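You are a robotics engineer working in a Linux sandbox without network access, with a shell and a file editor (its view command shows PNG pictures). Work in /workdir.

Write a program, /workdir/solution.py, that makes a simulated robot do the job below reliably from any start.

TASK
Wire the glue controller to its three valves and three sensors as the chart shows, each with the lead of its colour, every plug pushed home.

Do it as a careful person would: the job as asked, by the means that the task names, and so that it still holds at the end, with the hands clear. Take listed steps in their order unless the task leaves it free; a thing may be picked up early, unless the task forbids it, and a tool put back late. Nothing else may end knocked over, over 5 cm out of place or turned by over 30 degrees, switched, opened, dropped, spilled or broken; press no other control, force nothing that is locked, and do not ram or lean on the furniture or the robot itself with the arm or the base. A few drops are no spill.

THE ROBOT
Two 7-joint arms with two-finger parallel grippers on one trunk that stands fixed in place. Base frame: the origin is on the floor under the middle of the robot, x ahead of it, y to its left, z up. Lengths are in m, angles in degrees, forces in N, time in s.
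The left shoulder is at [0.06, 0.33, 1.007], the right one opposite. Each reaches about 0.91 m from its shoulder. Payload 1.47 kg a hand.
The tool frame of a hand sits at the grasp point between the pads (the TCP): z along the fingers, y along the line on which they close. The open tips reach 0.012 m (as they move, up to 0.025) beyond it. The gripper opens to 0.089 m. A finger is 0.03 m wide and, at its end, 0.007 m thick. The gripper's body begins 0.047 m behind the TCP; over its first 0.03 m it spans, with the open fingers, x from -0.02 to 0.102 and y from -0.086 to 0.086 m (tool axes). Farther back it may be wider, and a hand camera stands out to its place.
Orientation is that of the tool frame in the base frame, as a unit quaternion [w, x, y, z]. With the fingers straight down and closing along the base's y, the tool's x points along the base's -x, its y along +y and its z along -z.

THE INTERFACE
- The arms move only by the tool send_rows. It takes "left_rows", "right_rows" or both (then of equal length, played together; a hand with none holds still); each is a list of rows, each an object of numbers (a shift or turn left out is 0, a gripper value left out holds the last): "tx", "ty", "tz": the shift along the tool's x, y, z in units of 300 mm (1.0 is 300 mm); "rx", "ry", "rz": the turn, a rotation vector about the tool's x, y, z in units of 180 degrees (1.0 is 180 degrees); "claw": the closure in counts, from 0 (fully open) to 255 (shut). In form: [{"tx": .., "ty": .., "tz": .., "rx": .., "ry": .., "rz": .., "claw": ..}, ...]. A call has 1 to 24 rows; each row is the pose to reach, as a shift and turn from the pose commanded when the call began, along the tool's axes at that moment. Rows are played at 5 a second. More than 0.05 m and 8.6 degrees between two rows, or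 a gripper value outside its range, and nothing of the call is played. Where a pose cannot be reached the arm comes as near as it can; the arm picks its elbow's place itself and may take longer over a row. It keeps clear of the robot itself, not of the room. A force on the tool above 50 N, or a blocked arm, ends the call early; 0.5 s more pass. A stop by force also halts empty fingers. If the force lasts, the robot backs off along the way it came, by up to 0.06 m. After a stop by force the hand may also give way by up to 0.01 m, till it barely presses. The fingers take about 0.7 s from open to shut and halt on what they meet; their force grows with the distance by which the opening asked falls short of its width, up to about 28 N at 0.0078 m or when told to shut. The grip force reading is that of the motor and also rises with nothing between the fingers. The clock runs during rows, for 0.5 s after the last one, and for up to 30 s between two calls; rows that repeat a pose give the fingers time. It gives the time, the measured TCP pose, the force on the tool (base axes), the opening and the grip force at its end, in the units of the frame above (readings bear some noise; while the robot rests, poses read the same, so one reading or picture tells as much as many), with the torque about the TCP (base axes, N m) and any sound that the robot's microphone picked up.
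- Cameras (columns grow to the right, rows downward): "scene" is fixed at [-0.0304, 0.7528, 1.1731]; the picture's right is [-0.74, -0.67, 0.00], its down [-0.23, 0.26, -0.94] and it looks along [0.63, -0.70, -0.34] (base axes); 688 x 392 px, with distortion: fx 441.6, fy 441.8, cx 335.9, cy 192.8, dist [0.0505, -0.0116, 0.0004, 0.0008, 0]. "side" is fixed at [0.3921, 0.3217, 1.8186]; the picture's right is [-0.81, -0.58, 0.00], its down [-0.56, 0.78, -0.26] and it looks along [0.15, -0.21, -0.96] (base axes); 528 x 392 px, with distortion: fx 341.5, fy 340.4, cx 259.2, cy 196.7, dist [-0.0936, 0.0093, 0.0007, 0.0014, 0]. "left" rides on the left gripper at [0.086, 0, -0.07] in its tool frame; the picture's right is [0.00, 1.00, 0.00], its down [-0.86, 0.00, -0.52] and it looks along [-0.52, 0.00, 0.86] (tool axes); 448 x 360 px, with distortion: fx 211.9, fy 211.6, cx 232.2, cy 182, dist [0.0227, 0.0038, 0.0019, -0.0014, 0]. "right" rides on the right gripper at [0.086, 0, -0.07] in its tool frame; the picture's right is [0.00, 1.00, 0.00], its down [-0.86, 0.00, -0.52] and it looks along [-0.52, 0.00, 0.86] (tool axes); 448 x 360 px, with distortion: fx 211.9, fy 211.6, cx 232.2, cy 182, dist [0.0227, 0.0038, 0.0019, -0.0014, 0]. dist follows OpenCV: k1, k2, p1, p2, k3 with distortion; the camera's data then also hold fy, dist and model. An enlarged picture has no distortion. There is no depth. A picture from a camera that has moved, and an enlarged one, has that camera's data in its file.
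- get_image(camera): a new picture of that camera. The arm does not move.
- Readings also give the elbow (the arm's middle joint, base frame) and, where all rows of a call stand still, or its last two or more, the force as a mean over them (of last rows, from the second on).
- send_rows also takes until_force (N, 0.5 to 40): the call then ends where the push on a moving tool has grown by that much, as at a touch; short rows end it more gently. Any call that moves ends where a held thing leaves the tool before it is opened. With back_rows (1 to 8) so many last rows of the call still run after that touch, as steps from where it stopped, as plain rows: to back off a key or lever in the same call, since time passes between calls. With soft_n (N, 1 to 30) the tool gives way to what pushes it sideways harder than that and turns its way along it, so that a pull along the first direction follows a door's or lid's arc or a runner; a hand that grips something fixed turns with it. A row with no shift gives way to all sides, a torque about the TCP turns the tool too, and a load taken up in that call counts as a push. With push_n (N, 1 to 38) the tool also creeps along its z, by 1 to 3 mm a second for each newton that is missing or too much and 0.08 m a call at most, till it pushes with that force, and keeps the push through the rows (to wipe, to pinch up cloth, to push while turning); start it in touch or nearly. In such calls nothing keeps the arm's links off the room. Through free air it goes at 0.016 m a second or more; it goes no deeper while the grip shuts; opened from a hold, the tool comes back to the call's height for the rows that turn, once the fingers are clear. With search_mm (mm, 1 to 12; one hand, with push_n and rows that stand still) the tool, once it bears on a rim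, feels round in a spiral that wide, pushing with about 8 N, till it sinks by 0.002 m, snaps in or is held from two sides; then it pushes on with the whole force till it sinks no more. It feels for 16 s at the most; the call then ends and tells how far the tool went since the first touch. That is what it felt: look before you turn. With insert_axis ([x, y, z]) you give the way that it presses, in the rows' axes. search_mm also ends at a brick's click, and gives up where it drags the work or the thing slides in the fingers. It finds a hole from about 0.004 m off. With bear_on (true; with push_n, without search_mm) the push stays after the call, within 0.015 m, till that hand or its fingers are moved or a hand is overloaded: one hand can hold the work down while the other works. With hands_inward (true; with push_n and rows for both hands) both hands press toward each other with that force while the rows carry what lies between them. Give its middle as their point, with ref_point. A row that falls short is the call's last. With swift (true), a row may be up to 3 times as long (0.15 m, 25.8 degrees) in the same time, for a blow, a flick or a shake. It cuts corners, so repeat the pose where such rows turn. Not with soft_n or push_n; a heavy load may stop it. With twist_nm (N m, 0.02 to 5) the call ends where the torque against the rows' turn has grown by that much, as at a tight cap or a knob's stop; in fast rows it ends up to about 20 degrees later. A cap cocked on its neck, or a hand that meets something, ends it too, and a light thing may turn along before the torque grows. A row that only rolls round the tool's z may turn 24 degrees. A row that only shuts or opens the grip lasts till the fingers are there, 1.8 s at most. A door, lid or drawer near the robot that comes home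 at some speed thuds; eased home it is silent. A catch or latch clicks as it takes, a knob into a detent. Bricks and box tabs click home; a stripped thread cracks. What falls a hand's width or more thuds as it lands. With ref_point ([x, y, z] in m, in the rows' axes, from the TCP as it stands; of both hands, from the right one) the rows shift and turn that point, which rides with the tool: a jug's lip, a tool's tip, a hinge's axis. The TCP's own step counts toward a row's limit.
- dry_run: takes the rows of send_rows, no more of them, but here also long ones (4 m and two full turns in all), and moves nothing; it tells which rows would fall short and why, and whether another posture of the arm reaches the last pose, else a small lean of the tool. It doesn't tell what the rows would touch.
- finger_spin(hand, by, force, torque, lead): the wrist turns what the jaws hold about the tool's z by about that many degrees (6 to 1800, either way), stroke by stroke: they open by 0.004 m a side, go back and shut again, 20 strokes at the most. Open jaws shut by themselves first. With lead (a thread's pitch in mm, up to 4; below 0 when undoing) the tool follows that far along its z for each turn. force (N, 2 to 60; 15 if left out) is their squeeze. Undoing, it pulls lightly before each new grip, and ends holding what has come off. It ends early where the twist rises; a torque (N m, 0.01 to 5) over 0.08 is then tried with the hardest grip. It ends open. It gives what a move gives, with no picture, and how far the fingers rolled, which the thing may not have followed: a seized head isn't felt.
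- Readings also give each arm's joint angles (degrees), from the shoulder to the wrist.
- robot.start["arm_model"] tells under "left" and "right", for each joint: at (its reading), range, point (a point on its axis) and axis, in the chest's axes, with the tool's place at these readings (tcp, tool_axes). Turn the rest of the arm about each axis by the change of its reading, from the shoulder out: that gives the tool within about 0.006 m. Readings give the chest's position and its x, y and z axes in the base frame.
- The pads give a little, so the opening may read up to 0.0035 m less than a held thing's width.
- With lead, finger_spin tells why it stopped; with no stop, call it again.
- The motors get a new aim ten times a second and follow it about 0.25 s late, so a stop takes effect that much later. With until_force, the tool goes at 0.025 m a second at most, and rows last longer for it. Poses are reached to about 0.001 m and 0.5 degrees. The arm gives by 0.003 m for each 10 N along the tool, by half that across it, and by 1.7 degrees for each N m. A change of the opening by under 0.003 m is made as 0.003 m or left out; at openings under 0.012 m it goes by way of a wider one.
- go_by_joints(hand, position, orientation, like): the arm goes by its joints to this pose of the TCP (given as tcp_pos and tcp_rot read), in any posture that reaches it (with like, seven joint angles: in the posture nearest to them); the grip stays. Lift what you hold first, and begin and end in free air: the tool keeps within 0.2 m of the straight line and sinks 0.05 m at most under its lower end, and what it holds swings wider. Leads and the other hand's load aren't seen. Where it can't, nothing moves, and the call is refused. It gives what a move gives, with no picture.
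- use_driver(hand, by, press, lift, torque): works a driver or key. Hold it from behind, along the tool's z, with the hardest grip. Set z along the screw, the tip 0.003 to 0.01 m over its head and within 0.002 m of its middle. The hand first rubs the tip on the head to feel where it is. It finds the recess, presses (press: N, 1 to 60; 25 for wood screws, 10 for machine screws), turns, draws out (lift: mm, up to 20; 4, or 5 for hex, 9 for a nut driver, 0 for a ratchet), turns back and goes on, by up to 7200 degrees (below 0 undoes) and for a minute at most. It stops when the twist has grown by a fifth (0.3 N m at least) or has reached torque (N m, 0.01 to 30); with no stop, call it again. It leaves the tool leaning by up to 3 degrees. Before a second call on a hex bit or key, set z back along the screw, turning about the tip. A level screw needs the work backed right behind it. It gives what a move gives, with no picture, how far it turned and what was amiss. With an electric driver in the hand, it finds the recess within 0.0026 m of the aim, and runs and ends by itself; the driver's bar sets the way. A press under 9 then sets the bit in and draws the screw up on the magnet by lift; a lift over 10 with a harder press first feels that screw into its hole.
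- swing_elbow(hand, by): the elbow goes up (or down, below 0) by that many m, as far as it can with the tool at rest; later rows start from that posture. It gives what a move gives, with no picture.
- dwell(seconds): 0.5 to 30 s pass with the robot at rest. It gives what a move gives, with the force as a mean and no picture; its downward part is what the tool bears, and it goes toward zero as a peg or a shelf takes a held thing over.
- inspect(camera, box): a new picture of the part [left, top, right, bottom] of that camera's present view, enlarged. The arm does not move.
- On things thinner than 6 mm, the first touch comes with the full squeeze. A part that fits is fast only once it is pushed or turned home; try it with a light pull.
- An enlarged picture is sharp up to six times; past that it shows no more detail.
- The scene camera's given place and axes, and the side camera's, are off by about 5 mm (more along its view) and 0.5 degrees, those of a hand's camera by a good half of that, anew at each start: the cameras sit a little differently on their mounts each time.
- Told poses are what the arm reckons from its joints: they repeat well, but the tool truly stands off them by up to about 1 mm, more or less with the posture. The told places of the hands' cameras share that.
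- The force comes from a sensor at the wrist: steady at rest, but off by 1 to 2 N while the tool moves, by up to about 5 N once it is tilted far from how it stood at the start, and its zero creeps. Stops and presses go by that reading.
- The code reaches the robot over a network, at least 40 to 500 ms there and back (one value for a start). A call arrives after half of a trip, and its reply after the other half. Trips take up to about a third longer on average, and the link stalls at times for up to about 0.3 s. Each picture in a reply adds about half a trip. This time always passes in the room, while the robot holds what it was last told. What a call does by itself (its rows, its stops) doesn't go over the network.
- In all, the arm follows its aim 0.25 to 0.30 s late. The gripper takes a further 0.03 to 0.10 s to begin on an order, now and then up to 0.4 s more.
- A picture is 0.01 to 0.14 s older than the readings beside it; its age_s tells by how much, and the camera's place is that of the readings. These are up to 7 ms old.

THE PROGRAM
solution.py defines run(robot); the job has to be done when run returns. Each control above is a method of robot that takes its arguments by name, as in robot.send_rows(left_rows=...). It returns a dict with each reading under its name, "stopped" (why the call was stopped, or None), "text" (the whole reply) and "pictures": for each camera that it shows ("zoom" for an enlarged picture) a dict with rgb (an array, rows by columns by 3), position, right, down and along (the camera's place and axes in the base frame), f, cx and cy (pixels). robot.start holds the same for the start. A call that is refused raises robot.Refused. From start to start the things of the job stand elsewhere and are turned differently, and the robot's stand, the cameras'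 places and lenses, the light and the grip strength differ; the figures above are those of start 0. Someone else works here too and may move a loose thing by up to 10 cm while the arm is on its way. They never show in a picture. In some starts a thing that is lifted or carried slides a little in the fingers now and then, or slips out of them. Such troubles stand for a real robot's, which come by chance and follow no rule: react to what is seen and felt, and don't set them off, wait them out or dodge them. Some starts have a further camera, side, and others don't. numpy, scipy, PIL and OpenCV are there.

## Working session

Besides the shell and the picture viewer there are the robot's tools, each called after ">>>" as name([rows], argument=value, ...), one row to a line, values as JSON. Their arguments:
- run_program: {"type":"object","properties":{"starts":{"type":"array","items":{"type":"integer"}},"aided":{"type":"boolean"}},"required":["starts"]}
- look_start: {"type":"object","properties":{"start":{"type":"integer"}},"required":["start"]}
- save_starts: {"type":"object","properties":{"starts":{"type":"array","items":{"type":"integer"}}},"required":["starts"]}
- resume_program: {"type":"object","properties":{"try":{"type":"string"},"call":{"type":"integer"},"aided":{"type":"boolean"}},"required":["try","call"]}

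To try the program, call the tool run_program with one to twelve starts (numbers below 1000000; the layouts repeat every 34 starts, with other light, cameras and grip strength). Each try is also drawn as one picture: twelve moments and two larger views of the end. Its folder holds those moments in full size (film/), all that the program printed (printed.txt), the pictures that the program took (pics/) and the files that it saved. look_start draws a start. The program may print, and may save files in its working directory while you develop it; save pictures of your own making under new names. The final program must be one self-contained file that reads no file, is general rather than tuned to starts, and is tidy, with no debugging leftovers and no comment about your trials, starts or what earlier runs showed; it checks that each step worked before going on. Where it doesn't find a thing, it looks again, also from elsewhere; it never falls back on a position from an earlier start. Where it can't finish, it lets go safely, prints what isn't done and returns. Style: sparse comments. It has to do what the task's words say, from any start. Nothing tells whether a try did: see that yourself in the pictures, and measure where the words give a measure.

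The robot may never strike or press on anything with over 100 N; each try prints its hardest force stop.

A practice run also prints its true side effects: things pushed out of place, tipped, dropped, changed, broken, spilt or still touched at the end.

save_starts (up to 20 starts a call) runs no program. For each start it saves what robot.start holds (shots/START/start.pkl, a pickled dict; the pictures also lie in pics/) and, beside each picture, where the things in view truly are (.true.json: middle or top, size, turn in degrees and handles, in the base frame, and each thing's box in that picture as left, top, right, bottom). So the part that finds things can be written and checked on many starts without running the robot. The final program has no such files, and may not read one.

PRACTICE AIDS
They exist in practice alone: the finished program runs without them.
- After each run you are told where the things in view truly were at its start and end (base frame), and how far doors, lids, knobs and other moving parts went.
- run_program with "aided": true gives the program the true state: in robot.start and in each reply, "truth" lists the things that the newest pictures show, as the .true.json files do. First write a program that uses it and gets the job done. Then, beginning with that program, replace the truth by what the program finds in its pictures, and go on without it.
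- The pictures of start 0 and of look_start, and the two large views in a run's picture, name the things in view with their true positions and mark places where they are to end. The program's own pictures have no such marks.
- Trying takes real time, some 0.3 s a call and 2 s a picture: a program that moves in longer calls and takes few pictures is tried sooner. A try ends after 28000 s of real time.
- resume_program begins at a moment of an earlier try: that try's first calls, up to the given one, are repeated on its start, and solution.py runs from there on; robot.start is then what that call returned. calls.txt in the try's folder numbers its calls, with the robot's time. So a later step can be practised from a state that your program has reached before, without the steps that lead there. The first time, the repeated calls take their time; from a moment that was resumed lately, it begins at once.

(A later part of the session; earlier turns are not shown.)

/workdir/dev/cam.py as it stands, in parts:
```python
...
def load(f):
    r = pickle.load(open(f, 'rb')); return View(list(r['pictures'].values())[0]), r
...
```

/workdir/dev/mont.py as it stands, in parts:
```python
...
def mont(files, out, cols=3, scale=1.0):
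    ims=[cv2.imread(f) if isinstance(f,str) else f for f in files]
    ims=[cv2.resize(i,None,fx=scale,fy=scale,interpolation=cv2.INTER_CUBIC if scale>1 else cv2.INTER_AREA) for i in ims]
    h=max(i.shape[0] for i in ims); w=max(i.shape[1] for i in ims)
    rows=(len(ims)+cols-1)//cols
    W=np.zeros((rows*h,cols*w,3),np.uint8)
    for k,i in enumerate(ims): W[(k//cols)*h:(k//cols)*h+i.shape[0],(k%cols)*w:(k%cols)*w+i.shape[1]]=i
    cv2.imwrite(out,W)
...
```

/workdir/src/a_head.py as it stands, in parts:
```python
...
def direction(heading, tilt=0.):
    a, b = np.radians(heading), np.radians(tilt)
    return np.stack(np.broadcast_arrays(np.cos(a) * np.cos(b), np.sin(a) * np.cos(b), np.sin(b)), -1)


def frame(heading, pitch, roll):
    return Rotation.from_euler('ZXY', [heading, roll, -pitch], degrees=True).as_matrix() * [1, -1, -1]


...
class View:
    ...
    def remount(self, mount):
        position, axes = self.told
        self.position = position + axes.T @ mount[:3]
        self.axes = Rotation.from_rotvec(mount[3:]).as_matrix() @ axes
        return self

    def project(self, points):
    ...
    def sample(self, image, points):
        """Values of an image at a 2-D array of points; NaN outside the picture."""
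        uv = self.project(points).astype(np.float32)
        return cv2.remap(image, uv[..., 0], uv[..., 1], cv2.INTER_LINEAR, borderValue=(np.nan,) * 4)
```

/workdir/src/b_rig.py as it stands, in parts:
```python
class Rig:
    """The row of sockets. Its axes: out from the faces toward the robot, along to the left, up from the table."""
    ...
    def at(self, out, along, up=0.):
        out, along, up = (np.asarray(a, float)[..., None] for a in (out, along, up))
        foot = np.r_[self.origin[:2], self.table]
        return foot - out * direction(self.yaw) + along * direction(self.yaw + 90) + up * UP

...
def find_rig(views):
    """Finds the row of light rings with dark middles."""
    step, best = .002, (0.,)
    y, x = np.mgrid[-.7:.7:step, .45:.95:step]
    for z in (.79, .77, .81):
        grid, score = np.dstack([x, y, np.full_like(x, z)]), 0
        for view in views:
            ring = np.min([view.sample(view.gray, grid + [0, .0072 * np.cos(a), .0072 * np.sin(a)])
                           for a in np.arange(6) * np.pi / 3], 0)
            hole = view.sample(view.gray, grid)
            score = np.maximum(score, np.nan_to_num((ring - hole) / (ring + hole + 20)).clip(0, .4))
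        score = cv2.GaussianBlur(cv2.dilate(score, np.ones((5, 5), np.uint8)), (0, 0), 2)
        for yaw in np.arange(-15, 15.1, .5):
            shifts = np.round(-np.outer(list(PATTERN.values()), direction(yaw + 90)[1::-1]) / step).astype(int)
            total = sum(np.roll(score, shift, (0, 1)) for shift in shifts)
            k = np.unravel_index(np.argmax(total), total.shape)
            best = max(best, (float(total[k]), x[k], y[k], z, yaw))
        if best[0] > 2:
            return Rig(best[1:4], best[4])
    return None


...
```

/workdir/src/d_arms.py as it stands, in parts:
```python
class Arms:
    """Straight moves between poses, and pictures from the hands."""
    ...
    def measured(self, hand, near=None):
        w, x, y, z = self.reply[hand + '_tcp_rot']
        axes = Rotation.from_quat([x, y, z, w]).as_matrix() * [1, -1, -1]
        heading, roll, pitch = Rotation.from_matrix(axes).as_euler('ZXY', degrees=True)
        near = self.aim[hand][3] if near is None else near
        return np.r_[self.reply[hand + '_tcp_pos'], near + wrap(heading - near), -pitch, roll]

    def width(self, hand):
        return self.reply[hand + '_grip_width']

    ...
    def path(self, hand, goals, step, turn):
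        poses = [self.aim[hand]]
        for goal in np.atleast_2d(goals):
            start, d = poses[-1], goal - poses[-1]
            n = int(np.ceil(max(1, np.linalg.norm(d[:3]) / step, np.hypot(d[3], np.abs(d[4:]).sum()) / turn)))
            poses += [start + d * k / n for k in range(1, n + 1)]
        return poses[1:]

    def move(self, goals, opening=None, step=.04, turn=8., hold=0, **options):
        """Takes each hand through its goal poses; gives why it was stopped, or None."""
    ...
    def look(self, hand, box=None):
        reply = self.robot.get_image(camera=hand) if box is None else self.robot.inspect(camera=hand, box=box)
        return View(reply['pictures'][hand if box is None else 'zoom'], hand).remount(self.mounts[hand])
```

```bash
cd /workdir; cat > dev/data.py <<'E'
import sys, glob, pickle, os
import numpy as np
def lib(*parts):
    ns = {}
    for p in parts or sorted(glob.glob('/workdir/src/[a-z]_*.py')):
        exec(compile(open(p).read(), p, 'exec'), ns)
    return ns
def old_store(L, s):
    """runs/010 data in the survey's form"""
    import json, cv2
    f = f'/tmp/store010_{s}.pkl'
    if os.path.exists(f): return pickle.load(open(f, 'rb'))
    st = {}
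    for n in 'rl0 rl1 rr0 rr1 ml0 ml1 mr0 mr1'.split():
        r = pickle.load(open(f'/workdir/runs/010_start{s}/{n}.pkl', 'rb'))
        st[n] = dict(pic=r['pictures']['zoom'], hand='left' if n[1] == 'l' else 'right', truth=r['truth'])
    for h in ('left', 'right'):
        p = json.load(open(f'/workdir/runs/010_start{s}/pics/000_{h}.json')); p['rgb'] = cv2.imread(f'/workdir/runs/010_start{s}/pics/000_{h}.png')[..., ::-1].copy()
        st['s' + h[0]] = dict(pic=p, hand=h)
    V = {n: L['View'](d['pic'], d['hand']) for n, d in st.items()}
    rig = L['find_rig']([V[n] for n in V if n[0] == 'r'])
    m, seen = L['calibrate'](rig, [V[n] for n in V if n[0] in 'rs'])
    st['rig'] = (rig.origin, rig.yaw, rig.along, m)
    pickle.dump(st, open(f, 'wb'))
    return st
def stores(L):
    for s in (4, 6, 9, 13, 14, 17, 19, 20, 21, 22): yield s, old_store(L, s)
    for f in sorted(glob.glob('/workdir/runs/012*/store.pkl')): yield int(f.split('start')[1].split('/')[0]), pickle.load(open(f, 'rb'))
def unpack(L, st):
    o, yaw, along, m = st['rig']
    rig = L['Rig'](o, yaw); rig.along = along
    return rig, {n: L['View'](d['pic'], d['hand']).remount(m[d['hand']]) for n, d in st.items() if n != 'rig'}
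def true_plugs(st, keys):
    T = {(t['name'].split()[0], tuple(t['centre'])) for n in keys for t in st[n]['truth'] if 'plug' in t['name']}
    return sorted(T)
E
cat > /tmp/t.py <<'E'
import sys; sys.path.insert(0,'dev')
from data import *; import cv2
L=lib(); np.set_printoptions(suppress=True,linewidth=200,precision=2)
from collections import defaultdict
S=defaultdict(list)
for s,st in stores(L):
    rig,V=unpack(L,st)
    for n in 'ml0 ml1 mr0 mr1'.split():
        v=V[n]
        u,w=np.mgrid[.03:.27:.004,-.48:.48:.004]
        t=v.sample(v.rgb,rig.at(u,w)).reshape(-1,3); t=t[~np.isnan(t[:,0])]
        tab=np.median(t,0); 
        if n[2]=='0': print(s,n,tab,np.percentile(t.mean(1)/tab.mean(),[10,25,75,90]))
        for c,p in true_plugs(st,[n]):
            x=v.sample(v.rgb,(np.array(p)+[0,0,.005])[None,None])[0,0]
            if not np.isnan(x[0]): S[c].append(np.log((x+8)/(tab+8)))
for c,x in S.items():
    x=np.array(x); m=x.mean(1); ch=np.c_[x[:,0]-x[:,1],(x[:,0]+x[:,1])/2-x[:,2]]
    print(c,len(x),'lum',np.percentile(m,[5,50,95]),'rg',np.percentile(ch[:,0],[5,50,95]),'yb',np.percentile(ch[:,1],[5,50,95]))
E
python3 /tmp/t.py
```

```text
4 ml0 [163.5  152.61 129.33] [0.78 0.94 1.03 1.05]
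4 mr0 [119.44 108.54  90.48] [0.78 0.95 1.14 1.22]
6 ml0 [172.65 158.62 132.66] [0.79 0.95 1.03 1.05]
6 mr0 [163.65 148.94 126.69] [0.75 0.93 1.05 1.09]
9 ml0 [151.99 136.62 113.24] [0.77 0.91 1.04 1.06]
9 mr0 [150.44 156.89 143.62] [0.72 0.92 1.07 1.13]
13 ml0 [164.59 156.31 136.  ] [0.78 0.94 1.02 1.04]
13 mr0 [157.61 150.89 132.05] [0.83 0.92 1.07 1.17]
14 ml0 [139.14 134.25 115.71] [0.93 0.97 1.02 1.04]
14 mr0 [135.88 134.22 121.1 ] [0.71 0.89 1.11 1.16]
17 ml0 [174.37 165.07 135.25] [0.87 0.97 1.02 1.04]
17 mr0 [135.93 123.7  101.65] [0.76 0.93 1.1  1.16]
19 ml0 [133.56 127.   103.17] [0.81 0.95 1.03 1.04]
19 mr0 [153.41 141.5  117.67] [0.74 0.91 1.09 1.17]
20 ml0 [139.16 129.3  107.12] [0.77 0.94 1.04 1.06]
20 mr0 [149.84 128.55 104.38] [0.74 0.91 1.12 1.19]Traceback (most recent call last):
  File "/tmp/t.py", line 6, in <module>
    for s,st in stores(L):
                ~~~~~~^^^
  File "/workdir/dev/data.py", line 27, in stores
    for s in (4, 6, 9, 13, 14, 17, 19, 20, 21, 22): yield s, old_store(L, s)
                                                             ~~~~~~~~~^^^^^^
  File "/workdir/dev/data.py", line 22, in old_store
    m, seen = L['calibrate'](rig, [V[n] for n in V if n[0] in 'rs'])
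              ~~~~~~~~~~~~~~^^^^^^^^^^^^^^^^^^^^^^^^^^^^^^^^^^^^^^^^
  File "/workdir/src/b_rig.py", line 85, in calibrate
    x = np.r_[rig.origin, np.radians(rig.yaw), np.zeros(24)]
              ^^^^^^^^^^
AttributeError: 'NoneType' object has no attribute 'origin'
```

```bash
cd /workdir; python3 - <<'E'
s=open('src/b_rig.py').read()
s=s.replace("""        if best[0] > 2:
            return Rig(best[1:4], best[4])
    return None
""","""    return Rig(best[1:4], best[4]) if best[0] > 1.2 else None
""").replace("for z in (.79, .77, .81):","for z in (.775, .79, .805):")
open('src/b_rig.py','w').write(s)
open('/tmp/b_dbg.py','w').write(s.replace("    return Rig(best[1:4]","        print(np.round(best,3))\n    return Rig(best[1:4]"))
E
cat > /tmp/t2.py <<'E'
import sys; sys.path.insert(0,'dev')
from data import *
L=lib('src/a_head.py','/tmp/b_dbg.py'); np.set_printoptions(suppress=True)
for s in (21,3,20,0):
  for keys in ('rl0 rl1 rr0 rr1','ml0 ml1 mr0 mr1'):
    V=[L['View'](pickle.load(open(f'/workdir/runs/010_start{s}/{n}.pkl','rb'))['pictures']['zoom'],'left') for n in keys.split()]
    print(s,keys); L['find_rig'](V)
E
python3 /tmp/t2.py; python3 /tmp/t.py | tail -14
```

```text
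21 rl0 rl1 rr0 rr1
[ 1.767  0.59  -0.08   0.775  0.5  ]
[ 1.767  0.59  -0.08   0.775  0.5  ]
[ 2.515  0.58  -0.082  0.805  0.5  ]
21 ml0 ml1 mr0 mr1
[ 0.789  0.63  -0.07   0.775  1.   ]
[ 0.789  0.63  -0.07   0.775  1.   ]
[ 0.789  0.63  -0.07   0.775  1.   ]
3 rl0 rl1 rr0 rr1
[ 2.381  0.586 -0.08   0.775  0.5  ]
[ 3.324  0.582 -0.08   0.79   0.   ]
[ 3.324  0.582 -0.08   0.79   0.   ]
3 ml0 ml1 mr0 mr1
[ 1.283  0.584 -0.076  0.775  0.5  ]
[ 1.283  0.584 -0.076  0.775  0.5  ]
[ 1.283  0.584 -0.076  0.775  0.5  ]
20 rl0 rl1 rr0 rr1
[2.059 0.928 0.108 0.775 0.   ]
[3.036 0.582 0.068 0.79  0.5  ]
[3.036 0.582 0.068 0.79  0.5  ]
20 ml0 ml1 mr0 mr1
[ 0.868  0.586  0.1    0.775 -5.   ]
[0.912 0.62  0.274 0.79  0.   ]
[0.912 0.62  0.274 0.79  0.   ]
0 rl0 rl1 rr0 rr1
[3.009 0.694 0.068 0.775 0.5  ]
[3.398 0.686 0.068 0.79  0.5  ]
[3.398 0.686 0.068 0.79  0.5  ]
0 ml0 ml1 mr0 mr1
[ 0.81   0.452 -0.038  0.775 -4.5  ]
[ 0.81   0.452 -0.038  0.775 -4.5  ]
[ 0.936  0.47   0.078  0.805 -2.5  ]
22 mr0 [143.27 126.19  99.54] [0.78 0.95 1.07 1.14]
0 ml0 [123.62 112.42  90.45] [0.75 0.95 1.03 1.06]
0 mr0 [133.04 116.94  94.74] [0.73 0.93 1.06 1.12]
1 ml0 [153.47 135.16 111.12] [0.82 0.94 1.03 1.05]
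1 mr0 [128.34 116.76 100.28] [0.76 0.93 1.07 1.13]
2 ml0 [178.61 166.05 140.15] [0.9  0.97 1.02 1.04]
2 mr0 [137.   129.58 109.94] [0.74 0.92 1.05 1.11]
3 ml0 [150.48 127.94  99.02] [0.85 0.96 1.03 1.07]
3 mr0 [117.22 104.81  85.1 ] [0.74 0.9  1.08 1.14]
green 45 lum [-0.49 -0.26 -0.15] rg [-1.1  -0.72 -0.62] yb [-0.19 -0.08 -0.05]
yellow 48 lum [-0.13  0.05  0.16] rg [0.01 0.08 0.09] yb [0.69 1.03 1.33]
blue 46 lum [-0.51 -0.32 -0.1 ] rg [-1.05 -0.75 -0.51] yb [-1.3  -1.11 -0.95]
red 49 lum [-0.49 -0.3  -0.15] rg [0.72 0.83 1.02] yb [0.28 0.36 0.56]
white 47 lum [0.43 0.53 0.65] rg [-0.1  -0.09 -0.01] yb [-0.19 -0.17 -0.09]
```

```bash
cd /workdir; cat > dev/exp_run.py <<'E'
def tru(arms, name='blue'):
    r = arms.robot.get_image(camera='left'); p = arms.measured('left')[:3]
    T = [t for t in r['truth'] if t['name'] == name + ' plug']
    return min(T, key=lambda t: np.linalg.norm(np.array(t['centre']) - p))
def run(robot):
    arms = Arms(robot); H = 'left'
    mv = lambda p, **k: arms.move({H: np.array(p, float)}, **k)
    arms.move({'left': [.5, .2, .9, 0, 30, 0], 'right': [.45, -.4, 1.0, 0, 30, 0]}, opening=.03)
    def grasp(c, hd, dz=0): return np.r_[np.array(c[:2]) - .013 * direction(hd)[:2], .7707 + dz, hd, 30, 0]
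    c, hd = (.581, .175), 66
    tip0 = np.array([.040, 0, -.0232]); tip_tool = frame(0, 30, 0).T @ tip0
    S = np.array([.682, .2805, .792])
    for err, mode in [(4, 'plain'), (-4, 'plain'), (7, 'plain'), (-7, 'plain'), (7, 'search'), (-7, 'search'), (7, 'soft'), (-7, 'soft'), (12, 'search'), (-12, 'soft')]:
        mv(grasp(c, hd, .04), opening=.03); mv(grasp(c, hd), step=.015); mv(grasp(c, hd), opening=0); mv(grasp(c, hd, .05), step=.025)
        def at(d): return np.r_[S + [d, 0, 0] - frame(0, 30 + err, 0) @ tip_tool, 0, 30 + err, 0]
        mv(at(-.02)); t0 = tru(arms); mv(at(-.003), step=.01)
        ax = (frame(0, 30 + err, 0).T @ [1, 0, 0]).tolist(); c0 = arms.reply['clock']
        if mode == 'plain': st = mv(at(.02), step=.003, until_force=25)
        elif mode == 'search': st = mv(at(-.003), hold=10, push_n=25, search_mm=4, insert_axis=ax)
        else:
            try: st = mv(at(-.003), hold=15, push_n=25, soft_n=3, insert_axis=ax)
            except robot.Refused as e: print('refused', e); st = None
        r = arms.reply; m = arms.measured(H); t1 = tru(arms)
        print(err, mode, 'pre', t0['centre'], t0['tilt'], '| post', t1['centre'], t1['tilt'], 'hand', ((m - at(0)) * [1e3, 1e3, 1e3, 1, 1, 1]).round(1).tolist(), 'F', r['left_force'], r['left_torque'], r.get('heard'), 'dt %.1f' % (r['clock'] - c0), st, r['text'][:200].replace('\n', ' ') if mode == 'search' else '')
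        mv(arms.aim[H] + [-.03, 0, 0, 0, 0, 0], step=.006)
        hd = 20; c = (.59, .24)
        mv(grasp(c, hd, .03)); mv(grasp(c, hd, .001), step=.015); mv(grasp(c, hd, .001), opening=.026)
        c = tru(arms)['centre']
E
cat src/a_head.py src/b_rig.py src/d_arms.py dev/exp_run.py > solution.py
```

```text
(no output)
```

>>> run_program(starts=[0], aided=true)

```text
start 0: the program ran to its end; ended at 207 s after 142 calls; force stops 1, the hardest at 50 N; side effects: tw blue lead is still touched; picture: runs/013_start0/film.png
truly, at the start (base frame, m): red lead middle [0.649, -0.342, 0.743]; red plug middle [0.602, -0.226, 0.748], turned -74.0 degrees; red plug middle [0.651, -0.214, 0.748], turned -70.0 degrees; yellow lead middle [0.448, 0.471, 0.743]; yellow plug middle [0.473, 0.347, 0.748], turned -73.0 degrees; yellow plug middle [0.519, 0.367, 0.748], turned -70.0 degrees; blue lead middle [0.506, 0.07, 0.744]; blue plug middle [0.531, 0.191, 0.748], turned -85.0 degrees; blue plug middle [0.581, 0.175, 0.748], turned -114.0 degrees; white lead middle [0.467, -0.234, 0.743]; white plug middle [0.441, -0.11, 0.748], turned -84.0 degrees; white plug middle [0.491, -0.11, 0.748], turned -89.0 degrees; green lead middle [0.506, 0.385, 0.744]; green plug middle [0.551, 0.266, 0.748], turned -109.0 degrees; green plug middle [0.593, 0.293, 0.748], turned -138.0 degrees; black lead middle [0.479, 0.084, 0.744]
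truly, at the end (base frame, m): red lead middle [0.649, -0.342, 0.743]; red plug middle [0.602, -0.226, 0.748], turned -74.0 degrees; red plug middle [0.651, -0.214, 0.748], turned -70.0 degrees; yellow lead middle [0.449, 0.471, 0.743]; yellow plug middle [0.473, 0.347, 0.748], turned -87.0 degrees; yellow plug middle [0.519, 0.367, 0.748], turned -67.0 degrees; blue lead middle [0.533, 0.182, 0.744]; blue plug middle [0.493, 0.31, 0.748], turned -100.0 degrees; blue plug middle [0.609, 0.287, 0.75], turned 91.0 degrees; white lead middle [0.467, -0.234, 0.743]; white plug middle [0.441, -0.11, 0.748], turned -84.0 degrees; white plug middle [0.491, -0.11, 0.748], turned -89.0 degrees; green lead middle [0.506, 0.39, 0.744]; green plug middle [0.551, 0.267, 0.748], turned -117.0 degrees; green plug middle [0.583, 0.299, 0.748], turned -151.0 degrees; black lead middle [0.485, 0.086, 0.744]
] 94 | post [0.66, 0.28, 0.789] 98 hand [5.5, -1.2, -1.8, -0.3, -0.3, 0.1] F [-0.4, -1.7, -2.2] [-0.03, 0.08, -0.04] None dt 2.2 stopped in row 8 (left hand): the force on the tool changed by as much as was asked; the commanded pose now lies on the row's line, as far along as the tool got 
-4 plain pre [0.655, 0.282, 0.787] 78 | post [0.656, 0.279, 0.772] 112 hand [-6.4, -5.3, -18.9, -0.4, -3.5, -0.2] F [-13.2, -0.5, 0.7] [0.04, 0.18, 0.09] None dt 3.9 stopped in row 14 (left hand): the arm was blocked; the commanded pose is now the measured one 
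7 plain pre [0.616, 0.277, 0.748] 90 | post [0.616, 0.277, 0.748] 90 hand [16.0, -0.4, 0.1, -0.3, -0.3, -0.0] F [-8.5, -0.4, 2.4] [0.06, -0.04, 0.03] None dt 2.2 None 
-7 plain pre [0.616, 0.281, 0.748] 90 | post [0.616, 0.281, 0.748] 90 hand [14.3, 0.5, 0.6, 0.1, -0.5, -0.1] F [-14.8, 1.0, 5.5] [0.03, 0.08, 0.03] None dt 2.2 None 
7 search pre [0.612, 0.283, 0.748] 90 | post [0.612, 0.283, 0.748] 90 hand [16.2, 1.3, -2.3, -0.9, -0.7, -0.5] F [-8.4, -5.9, -3.9] [-0.04, 0.14, -0.09] None dt 18.2 None clock: 92.7 left_tcp_pos: [0.6557, 0.2818, 0.8079] left_tcp_rot: [0.007, 0.95, -0.006, 0.311] left_force: [-8.4, -5.9, -3.9] left_mean force: [-7.52, -3.52, -2.38] left_torque: [-0.04, 0.14, -0.09] le
-7 search pre [0.612, 0.279, 0.748] 90 | post [0.612, 0.279, 0.748] 90 hand [14.4, 7.6, -1.7, -0.2, -1.1, -1.1] F [-7.0, -1.3, -0.6] [-0.03, 0.17, -0.02] None dt 18.1 None clock: 122.8 left_tcp_pos: [0.6595, 0.2881, 0.8182] left_tcp_rot: [0.01, 0.982, 0.0, 0.19] left_force: [-7.0, -1.3, -0.6] left_mean force: [-7.63, -2.63, -1.25] left_torque: [-0.03, 0.17, -0.02] left_
7 soft pre [0.617, 0.286, 0.748] 90 | post [0.617, 0.286, 0.748] 90 hand [16.5, 0.9, 0.7, -0.0, -1.6, -0.1] F [-25.3, 0.2, 2.7] [0.03, 0.15, 0.07] None dt 3.8 None 
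-7 soft pre [0.616, 0.296, 0.748] 90 | post [0.616, 0.296, 0.748] 90 hand [15.0, 1.1, 0.1, 0.1, -3.3, 0.3] F [-23.6, 0.4, 4.0] [0.02, 0.28, 0.03] None dt 4.1 None 
12 search pre [0.616, 0.288, 0.748] 90 | post [0.616, 0.288, 0.748] 90 hand [16.6, 2.2, -1.8, -0.4, -0.3, -0.2] F [-7.4, -2.6, -0.2] [-0.02, -0.02, -0.03] None dt 18.4 None clock: 185.6 left_tcp_pos: [0.6547, 0.2827, 0.8046] left_tcp_rot: [0.003, 0.935, -0.003, 0.356] left_force: [-7.4, -2.6, -0.2] left_mean force: [-7.47, -1.83, 0.19] left_torque: [-0.02, -0.02, -0.03] 
-12 soft pre [0.613, 0.296, 0.748] 91 | post [0.613, 0.296, 0.748] 91 hand [14.3, 0.3, 0.5, -0.2, -4.0, 0.0] F [-23.8, 0.1, 4.1] [0.1, 0.29, 0.05] None dt 3.8 None
```

```bash
cd /workdir; head -2 runs/013_start0/printed.txt | cut -c1-400; head -32 runs/013_start0/calls.txt | cut -c1-220; grep -h "truth\|move left" runs/009_start0/printed.txt | cut -c1-200 | head -30
```

```text
4 plain pre [0.634, 0.282, 0.791] 94 | post [0.66, 0.28, 0.789] 98 hand [5.5, -1.2, -1.8, -0.3, -0.3, 0.1] F [-0.4, -1.7, -2.2] [-0.03, 0.08, -0.04] None dt 2.2 stopped in row 8 (left hand): the force on the tool changed by as much as was asked; the commanded pose now lies on the row's line, as far along as the tool got 
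-4 plain pre [0.655, 0.282, 0.787] 78 | post [0.656, 0.279, 0.772] 112 hand [-6.4, -5.3, -18.9, -0.4, -3.5, -0.2] F [-13.2, -0.5, 0.7] [0.04, 0.18, 0.09] None dt 3.9 stopped in row 14 (left hand): the arm was blocked; the commanded pose is now the measured one 
1 4.7 s send_rows
2 5.8 s send_rows
3 8.2 s send_rows
4 9.4 s send_rows
5 10.4 s send_rows
6 11.6 s send_rows
7 14.0 s send_rows
8 14.0 s get_image
9 15.0 s send_rows
10 17.2 s send_rows
11 17.3 s get_image
12 19.1 s send_rows
13 20.3 s send_rows
14 21.3 s send_rows
15 22.3 s send_rows
16 22.3 s get_image
17 23.5 s send_rows
18 24.7 s send_rows
19 25.9 s send_rows
20 27.1 s send_rows
21 28.2 s send_rows
22 28.3 s get_image
23 29.3 s send_rows
24 33.2 s send_rows
25 33.2 s get_image
26 35.1 s send_rows
27 36.4 s send_rows
28 37.4 s send_rows
29 39.2 s send_rows
30 39.3 s get_image
31 40.3 s send_rows
32 41.5 s send_rows
move left [0.4675, 0.251, 0.9922, -23.4783, 26.072, 0.0149] err [-0.1, -0.0, -1.0, 0.4, -0.2, -0.2] F [-0.1, -0.3, -0.4] w 0.0888 q [32, -30, -22, 149, -9, 35, -7]   dt 4.7 rt 2.5
move left [0.48, 0.25, 0.98, -0.0, 30.0, 0.0] err [-0.4, -0.1, -0.4, 0.1, 0.2, -0.0] F [-0.3, 0.2, -0.2] w 0.0888 q [17, -26, -5, 152, -19, 26, 27]   dt 1.3 rt 0.8
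move left [0.5757, 0.1631, 0.8307, 66.0, 30.0, 0.0] err [0.3, -0.3, -0.5, 0.1, -0.3, 0.0] F [0.2, 0.5, -0.7] w 0.0296 q [12, 27, 19, 108, -46, 59, 124]   dt 2.5 rt 1.4
move left [0.5757, 0.1631, 0.7707, 66.0, 30.0, 0.0] err [0.1, -0.6, -0.4, -0.2, -0.2, -0.1] F [0.2, 0.3, -0.7] w 0.0296 q [14, 34, 16, 108, -51, 54, 129]   dt 1.5 rt 0.9
move left [0.5757, 0.1631, 0.7707, 66.0, 30.0, 0.0] err [-0.2, -0.1, 0.1, -0.1, -0.2, -0.0] F [0.2, 0.3, -0.6] w 0.0151 q [13, 34, 16, 108, -51, 54, 129]   dt 1.3 rt 1.3
move left [0.5757, 0.1631, 0.8307, 66.0, 30.0, 0.0] err [-0.4, -0.5, 0.0, -0.1, -0.2, -0.0] F [0.2, 0.0, -0.6] w 0.0151 q [13, 27, 18, 108, -46, 59, 124]   dt 1.4 rt 2.7
move left [0.602, 0.096, 0.8344, 0.0, 30.0, -15.0] err [-0.4, -0.2, -0.7, -0.3, 0.2, 0.1] F [-0.3, 0.6, -0.8] w 0.0151 q [-5, 25, 22, 122, -65, 3, 80]   dt 2.6 rt 6.4
move left [0.602, 0.096, 0.8144, 0.0, 30.0, -15.0] err [-0.6, 0.3, -0.7, -0.2, 0.1, 0.2] F [-0.4, 0.5, -0.7] w 0.0151 q [1, 28, 15, 120, -72, 0, 88]   dt 0.8 rt 2.0
   truth [([0.53, 0.192, 0.748], 89), ([0.614, 0.091, 0.791], 90)]
move left [0.636, 0.096, 0.8144, 0.0, 30.0, -15.0] err [-1.2, -1.0, -0.2, 0.1, -0.2, -0.1] F [0.0, 0.1, -0.4] w 0.0151 q [-4, 32, 21, 115, -64, 4, 78]   dt 0.9 rt 2.0
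move left [0.663, 0.096, 0.8144, 0.0, 30.0, -15.0] err [-10.4, -0.1, 0.1, 0.3, -0.7, 0.1] F [-1.1, 0.1, -0.7] w 0.0151 q [-7, 35, 25, 112, -60, 7, 72] stopped in row 9 (left hand): the force on the to
   truth [([0.53, 0.192, 0.748], 89), ([0.665, 0.091, 0.792], 90)]
move left [0.6526, 0.0959, 0.8145, 0.0, 30.0, -15.0] err [0.6, 0.4, 0.1, 0.1, 0.0, 0.1] F [0.3, -0.1, -0.3] w 0.026 q [-6, 35, 23, 112, -61, 6, 73]   dt 1.2 rt 1.0
move left [0.6326, 0.0959, 0.8645, 0.0, 30.0, -15.0] err [0.1, 0.3, -0.6, 0.1, 0.0, 0.1] F [-0.1, -0.1, -0.1] w 0.026 q [-13, 27, 32, 118, -53, 9, 66]   dt 1.1 rt 0.7
   truth [([0.53, 0.192, 0.748], 89), ([0.665, 0.091, 0.792], 90)]
move left [0.5229, 0.1815, 0.8307, 62.0, 30.0, 0.0] err [0.7, 0.2, 0.1, -0.0, -0.1, -0.2] F [0.4, 0.2, -0.5] w 0.0292 q [11, 17, 18, 123, -47, 52, 124]   dt 2.3 rt 1.3
move left [0.5229, 0.1815, 0.7707, 62.0, 30.0, 0.0] err [0.5, -0.2, -0.7, -0.1, 0.0, -0.0] F [0.3, 0.5, -0.4] w 0.0292 q [11, 26, 18, 122, -55, 48, 132]   dt 1.4 rt 0.9
move left [0.5229, 0.1815, 0.7707, 62.0, 30.0, 0.0] err [0.4, 0.3, -0.6, 0.1, -0.0, 0.1] F [-0.2, 0.6, 0.0] w 0.0151 q [11, 25, 18, 122, -55, 48, 132]   dt 1.1 rt 1.4
move left [0.5229, 0.1815, 0.8307, 62.0, 30.0, 0.0] err [0.0, 0.4, -0.9, -0.0, -0.0, 0.1] F [0.0, 0.0, -0.9] w 0.0151 q [10, 17, 20, 123, -47, 53, 124]   dt 1.3 rt 2.3
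move left [0.602, 0.278, 0.8352, 0.0, 30.0, 0.0] err [1.0, 0.6, 0.4, 0.1, 0.1, -0.0] F [0.0, -0.2, -0.5] w 0.0151 q [-17, 17, 17, 132, -57, 4, 54]   dt 2.4 rt 5.6
move left [0.602, 0.278, 0.8152, 0.0, 30.0, 0.0] err [0.2, 0.2, -0.9, 0.1, 0.0, -0.1] F [-0.2, 0.0, -1.0] w 0.0151 q [-11, 20, 10, 130, -66, 2, 63]   dt 0.8 rt 1.9
   truth [([0.613, 0.279, 0.792], 89), ([0.665, 0.091, 0.792], 90)]
move left [0.636, 0.278, 0.8152, 0.0, 30.0, 0.0] err [0.7, 0.2, -0.5, 0.1, 0.0, -0.1] F [0.3, -0.3, -0.9] w 0.0151 q [-14, 24, 14, 124, -60, 5, 55]   dt 1.0 rt 1.6
move left [0.663, 0.278, 0.8152, 0.0, 30.0, 0.0] err [-8.8, 0.8, -0.5, 0.3, -0.6, 0.1] F [-2.3, 0.7, 0.0] w 0.0151 q [-16, 27, 17, 120, -56, 8, 51] stopped in row 9 (left hand): the force on the tool 
   truth [([0.665, 0.28, 0.792], 89), ([0.665, 0.091, 0.792], 90)]
move left [0.6542, 0.2788, 0.8147, 0.0, 30.0, 0.0] err [0.1, -0.8, 0.0, -0.2, 0.1, 0.1] F [-0.1, -0.2, -0.5] w 0.026 q [-15, 27, 15, 120, -57, 6, 52]   dt 1.1 rt 1.1
move left [0.6342, 0.2788, 0.8647, 0.0, 30.0, 0.0] err [-0.5, -1.0, 0.3, -0.1, 0.1, 0.0] F [0.2, 0.2, -0.5] w 0.026 q [-24, 18, 26, 127, -45, 10, 41]   dt 1.2 rt 1.0
   truth [([0.665, 0.28, 0.792], 89), ([0.665, 0.091, 0.792], 90)]
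move left [0.48, 0.25, 0.98, 0.0, 30.0, 0.0] err [-0.3, -0.8, -0.1, -0.1, 0.0, 0.0] F [0.0, -0.1, -0.4] w 0.026 q [-17, -30, 31, 152, 18, 26, 0]   dt 1.8 rt 1.0
```

```bash
cd /workdir; cat > dev/exp_run.py <<'E'
import pickle
def run(robot):
    arms = Arms(robot); H = 'left'; store = {}
    def shot(name, hand, box=None):
        r = robot.get_image(camera=hand) if box is None else robot.inspect(camera=hand, box=box)
        store[name] = dict(pic=list(r['pictures'].values())[0], hand=hand, truth=r.get('truth'), pose=arms.measured(hand), width=arms.width(hand))
    mv = lambda p, **k: arms.move({H: np.array(p, float)}, **k)
    arms.move({'left': [.5, .2, .9, 0, 30, 0], 'right': [.45, -.4, 1.0, 0, 30, 0]}, opening=.0888)
    def grasp(c, hd, dz=0, ds=0): return np.r_[np.array(c[:2]) - (.013 + ds) * direction(hd)[:2], .7707 + dz, hd, 30, 0]
    c, hd = (.581, .175), 66
    for k, ds in enumerate((0, .02, .04)):
        mv(grasp(c, hd, .0, ds) + [0, 0, .04, 0, 0, 0], opening=.05)
        if ds < .03: mv(grasp(c, hd, .0, ds) + [0, 0, .003, 0, 0, 0], opening=.04)
        p = np.r_[c, .7475]
        v = arms.look(H); uv = v.project(p)
        shot('t%d' % k, H, [int(uv[0] - 62), int(uv[1] - 55), int(uv[0] + 62), int(uv[1] + 45)])
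    mv(grasp(c, hd, .04), opening=.03); mv(grasp(c, hd), step=.015); mv(grasp(c, hd), opening=0); mv(grasp(c, hd, .05), step=.025)
    mv([.55, .02, .87, 0, 30, 0])
    shot('h0', H, [195, 165, 270, 225]); shot('h1', H, [195, 215, 270, 275])
    arms.move({'right': [.575, -.16, .86, 90, 100, 0]})
    v = arms.look('right'); uv = v.project(arms.aim[H][:3] + [.012, 0, -.0232])
    shot('s0', 'right', [int(uv[0] - 50), int(uv[1] - 40), int(uv[0] + 50), int(uv[1] + 40)])
    arms.move({'right': [.52, -.3, 1.0, 0, 30, 25]})
    v = arms.look('right'); uv = v.project(arms.aim[H][:3] + [.012, 0, -.0232])
    shot('s1', 'right', [int(uv[0] - 38), int(uv[1] - 30), int(uv[0] + 37), int(uv[1] + 30)]); shot('s2', 'right')
    pickle.dump(store, open('store.pkl', 'wb'))
E
cat src/a_head.py src/b_rig.py src/d_arms.py dev/exp_run.py > solution.py
```

```text
(no output)
```

>>> run_program(starts=[0], aided=true)

```text
start 0: the program ran to its end; ended at 28 s after 27 calls; force stops 0; side effects: tw blue lead b is still touched; picture: runs/014_start0/film.png
truly, at the start (base frame, m): red lead middle [0.649, -0.342, 0.743]; red plug middle [0.602, -0.226, 0.748], turned -74.0 degrees; red plug middle [0.651, -0.214, 0.748], turned -70.0 degrees; yellow lead middle [0.448, 0.471, 0.743]; yellow plug middle [0.473, 0.347, 0.748], turned -73.0 degrees; yellow plug middle [0.519, 0.367, 0.748], turned -70.0 degrees; blue lead middle [0.506, 0.07, 0.744]; blue plug middle [0.531, 0.191, 0.748], turned -85.0 degrees; blue plug middle [0.581, 0.175, 0.748], turned -114.0 degrees; white lead middle [0.467, -0.234, 0.743]; white plug middle [0.441, -0.11, 0.748], turned -84.0 degrees; white plug middle [0.491, -0.11, 0.748], turned -89.0 degrees; green lead middle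 [0.506, 0.385, 0.744]; green plug middle [0.551, 0.266, 0.748], turned -109.0 degrees; green plug middle [0.593, 0.293, 0.748], turned -138.0 degrees; black lead middle [0.479, 0.084, 0.744]
truly, at the end (base frame, m): red lead middle [0.649, -0.342, 0.743]; red plug middle [0.602, -0.226, 0.748], turned -74.0 degrees; red plug middle [0.651, -0.214, 0.748], turned -70.0 degrees; yellow lead middle [0.448, 0.471, 0.743]; yellow plug middle [0.473, 0.347, 0.748], turned -73.0 degrees; yellow plug middle [0.519, 0.367, 0.748], turned -70.0 degrees; blue lead middle [0.495, 0.05, 0.764]; blue plug middle [0.533, 0.191, 0.748], turned -160.0 degrees; blue plug middle [0.563, 0.021, 0.847], turned 110.0 degrees; white lead middle [0.467, -0.234, 0.743]; white plug middle [0.441, -0.11, 0.748], turned -84.0 degrees; white plug middle [0.491, -0.11, 0.748], turned -89.0 degrees; green lead middle [0.506, 0.385, 0.744]; green plug middle [0.551, 0.266, 0.748], turned -109.0 degrees; green plug middle [0.593, 0.293, 0.748], turned -138.0 degrees; black lead middle [0.478, 0.084, 0.744]
```

```bash
cd /workdir; cat > /tmp/t.py <<'E'
import sys; sys.path.insert(0,'dev')
from data import *; from mont import mont
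st=pickle.load(open('runs/014_start0/store.pkl','rb'))
mont([d['pic']['rgb'][...,::-1].copy() for d in st.values()],'/tmp/m.png',4,1.1)
E
python3 /tmp/t.py
```

```text
(no output)
```

View /tmp/m.png

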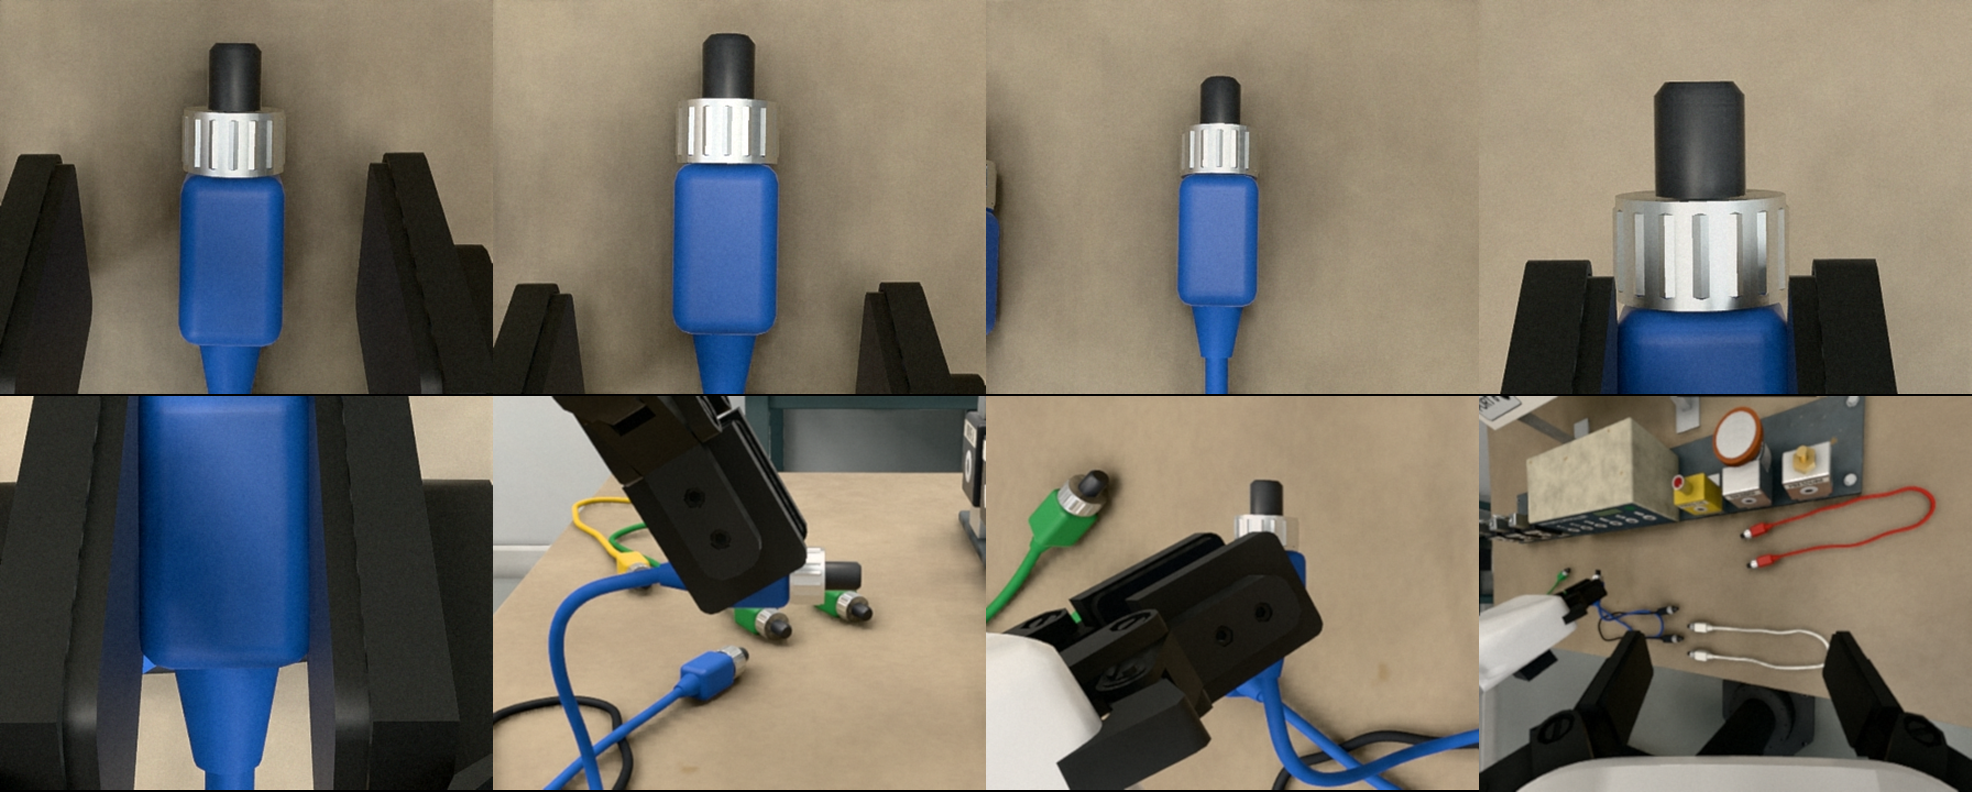

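```bash
cd /workdir; cat > /tmp/t.py <<'E'
import sys; sys.path.insert(0,'dev')
from data import *; from mont import mont; import cv2
L=lib('src/a_head.py','src/b_rig.py'); np.set_printoptions(suppress=True,precision=2,linewidth=200)
st=pickle.load(open('runs/014_start0/store.pkl','rb'))
m=pickle.load(open('runs/012_start0/store.pkl','rb'))['rig'][3]
print({k:v*1e3 for k,v in m.items()})
D=L['direction']; ims=[]
for n in ('t0','t1','t2'):
    v=L['View'](st[n]['pic'],'left').remount(m['left'])
    c=np.array([.581,.175,.7475]); s=np.arange(-.04,.035,.0001); t=np.arange(-.015,.015,.0001)
    P=c+s[None,:,None]*D(66)+t[:,None,None]*D(156)
    im=np.nan_to_num(v.sample(v.rgb,P)); g=im.mean(2)
    print(n,'cam',(v.position-c)@D(66)*1e3,(v.position-c)@D(156)*1e3,(v.position-c)[2]*1e3)
    def edges(prof,ax,k=4):
        d=np.abs(np.gradient(cv2.GaussianBlur(prof[None].astype(np.float32),(0,0),1.5)[0],axis=0)).sum(-1)
        idx=[i for i in range(1,len(d)-1) if d[i]>=d[i-1] and d[i]>d[i+1]]
        idx=sorted(sorted(idx,key=lambda i:-d[i])[:k]); return np.array([ax[i]+1e-4*.5*(d[i-1]-d[i+1])/(d[i-1]-2*d[i]+d[i+1]) for i in idx])*1e3
    for s0 in (-33,-25,-21,-10,0,12,22):
        j=int((s0*1e-3+.04)/1e-4); e=edges(im[:,j-5:j+5].mean(1),t,2); print('  s',s0,e,'w',np.diff(e),'mid',e.mean())
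    i0=150+int(e.mean()*10)
    print('  along',edges(im[i0-10:i0+10].mean(0),s,5),'off5',edges(im[i0+54:i0+58].mean(0),s,5))
    im=im[...,::-1].astype(np.uint8).copy()
    for k in range(0,750,50): cv2.line(im,(k,0),(k,12),(0,0,255),1)
    ims.append(im)
mont(ims,'/tmp/m.png',1,1.0)
E
python3 /tmp/t.py
```

```text
{'left': array([ 2.56, -0.22,  3.54,  2.64,  0.17, -3.96]), 'right': array([ 0.63,  3.33, -2.64,  4.3 , 11.04,  5.19])}
t0 cam 27.35769736308525 -0.9464382069884366 123.94720067094956
  s -33 [] w [] mid nan
  s -25 [-2.75  3.7 ] w [6.45] mid 0.47415611960595694
  s -21 [-3.59  4.4 ] w [7.99] mid 0.4027071674820928
  s -10 [-7.45  7.93] w [15.38] mid 0.24448556263805488
  s 0 [-7.62  7.73] w [15.35] mid 0.05729144085189608
  s 12 [3.02 5.52] w [2.5] mid 4.267885448869377
  s 22 [-4.19  3.41] w [7.59] mid -0.39045160052455374
  along [-25.15   7.12  16.69  27.08  33.35] off5 [-25.15   7.56   8.71  15.77  33.35]
t1 cam 6.964527188588926 -1.379781967922897 123.74962904593411
  s -33 [] w [] mid nan
  s -25 [-2.87  3.57] w [6.44] mid 0.35060668844516707
  s -21 [-3.76  4.28] w [8.04] mid 0.2634449292089802
  s -10 [-7.53  7.82] w [15.35] mid 0.14685939928885983
  s 0 [-7.72  7.61] w [15.33] mid -0.05529148019277175
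  s 12 [-3.41  5.42] w [8.83] mid 1.0064906712394932
  s 22 [-4.36  3.28] w [7.64] mid -0.5396599829299662
  along [-26.15   8.09  17.67  27.25  32.05] off5 [-26.15   8.19   9.44  16.42  32.05]
t2 cam -12.887627723507757 -0.8076075814554596 161.15223851869897
  s -33 [-1.67  2.65] w [4.32] mid 0.48719703727246977
  s -25 [-2.9   3.76] w [6.66] mid 0.4262032598481691
  s -21 [-3.76  4.48] w [8.24] mid 0.356054296136334
  s -10 [-7.39  7.86] w [15.25] mid 0.23377965039244275
  s 0 [-7.58  7.64] w [15.23] mid 0.029259112125056053
  s 12 [-3.34  5.42] w [8.77] mid 1.0384733097132026
  s 22 [-4.26  3.4 ] w [7.66] mid -0.43297380216181036
  along [-33.85   8.57   9.67  18.12  27.12] off5 [-33.85 -17.06   8.49   9.62  16.67]/tmp/t.py:19: RuntimeWarning: Mean of empty slice.
  j=int((s0*1e-3+.04)/1e-4); e=edges(im[:,j-5:j+5].mean(1),t,2); print('  s',s0,e,'w',np.diff(e),'mid',e.mean())
numpy/_core/_methods.py:144: RuntimeWarning: invalid value encountered in scalar divide
  ret = ret.dtype.type(ret / rcount)
```

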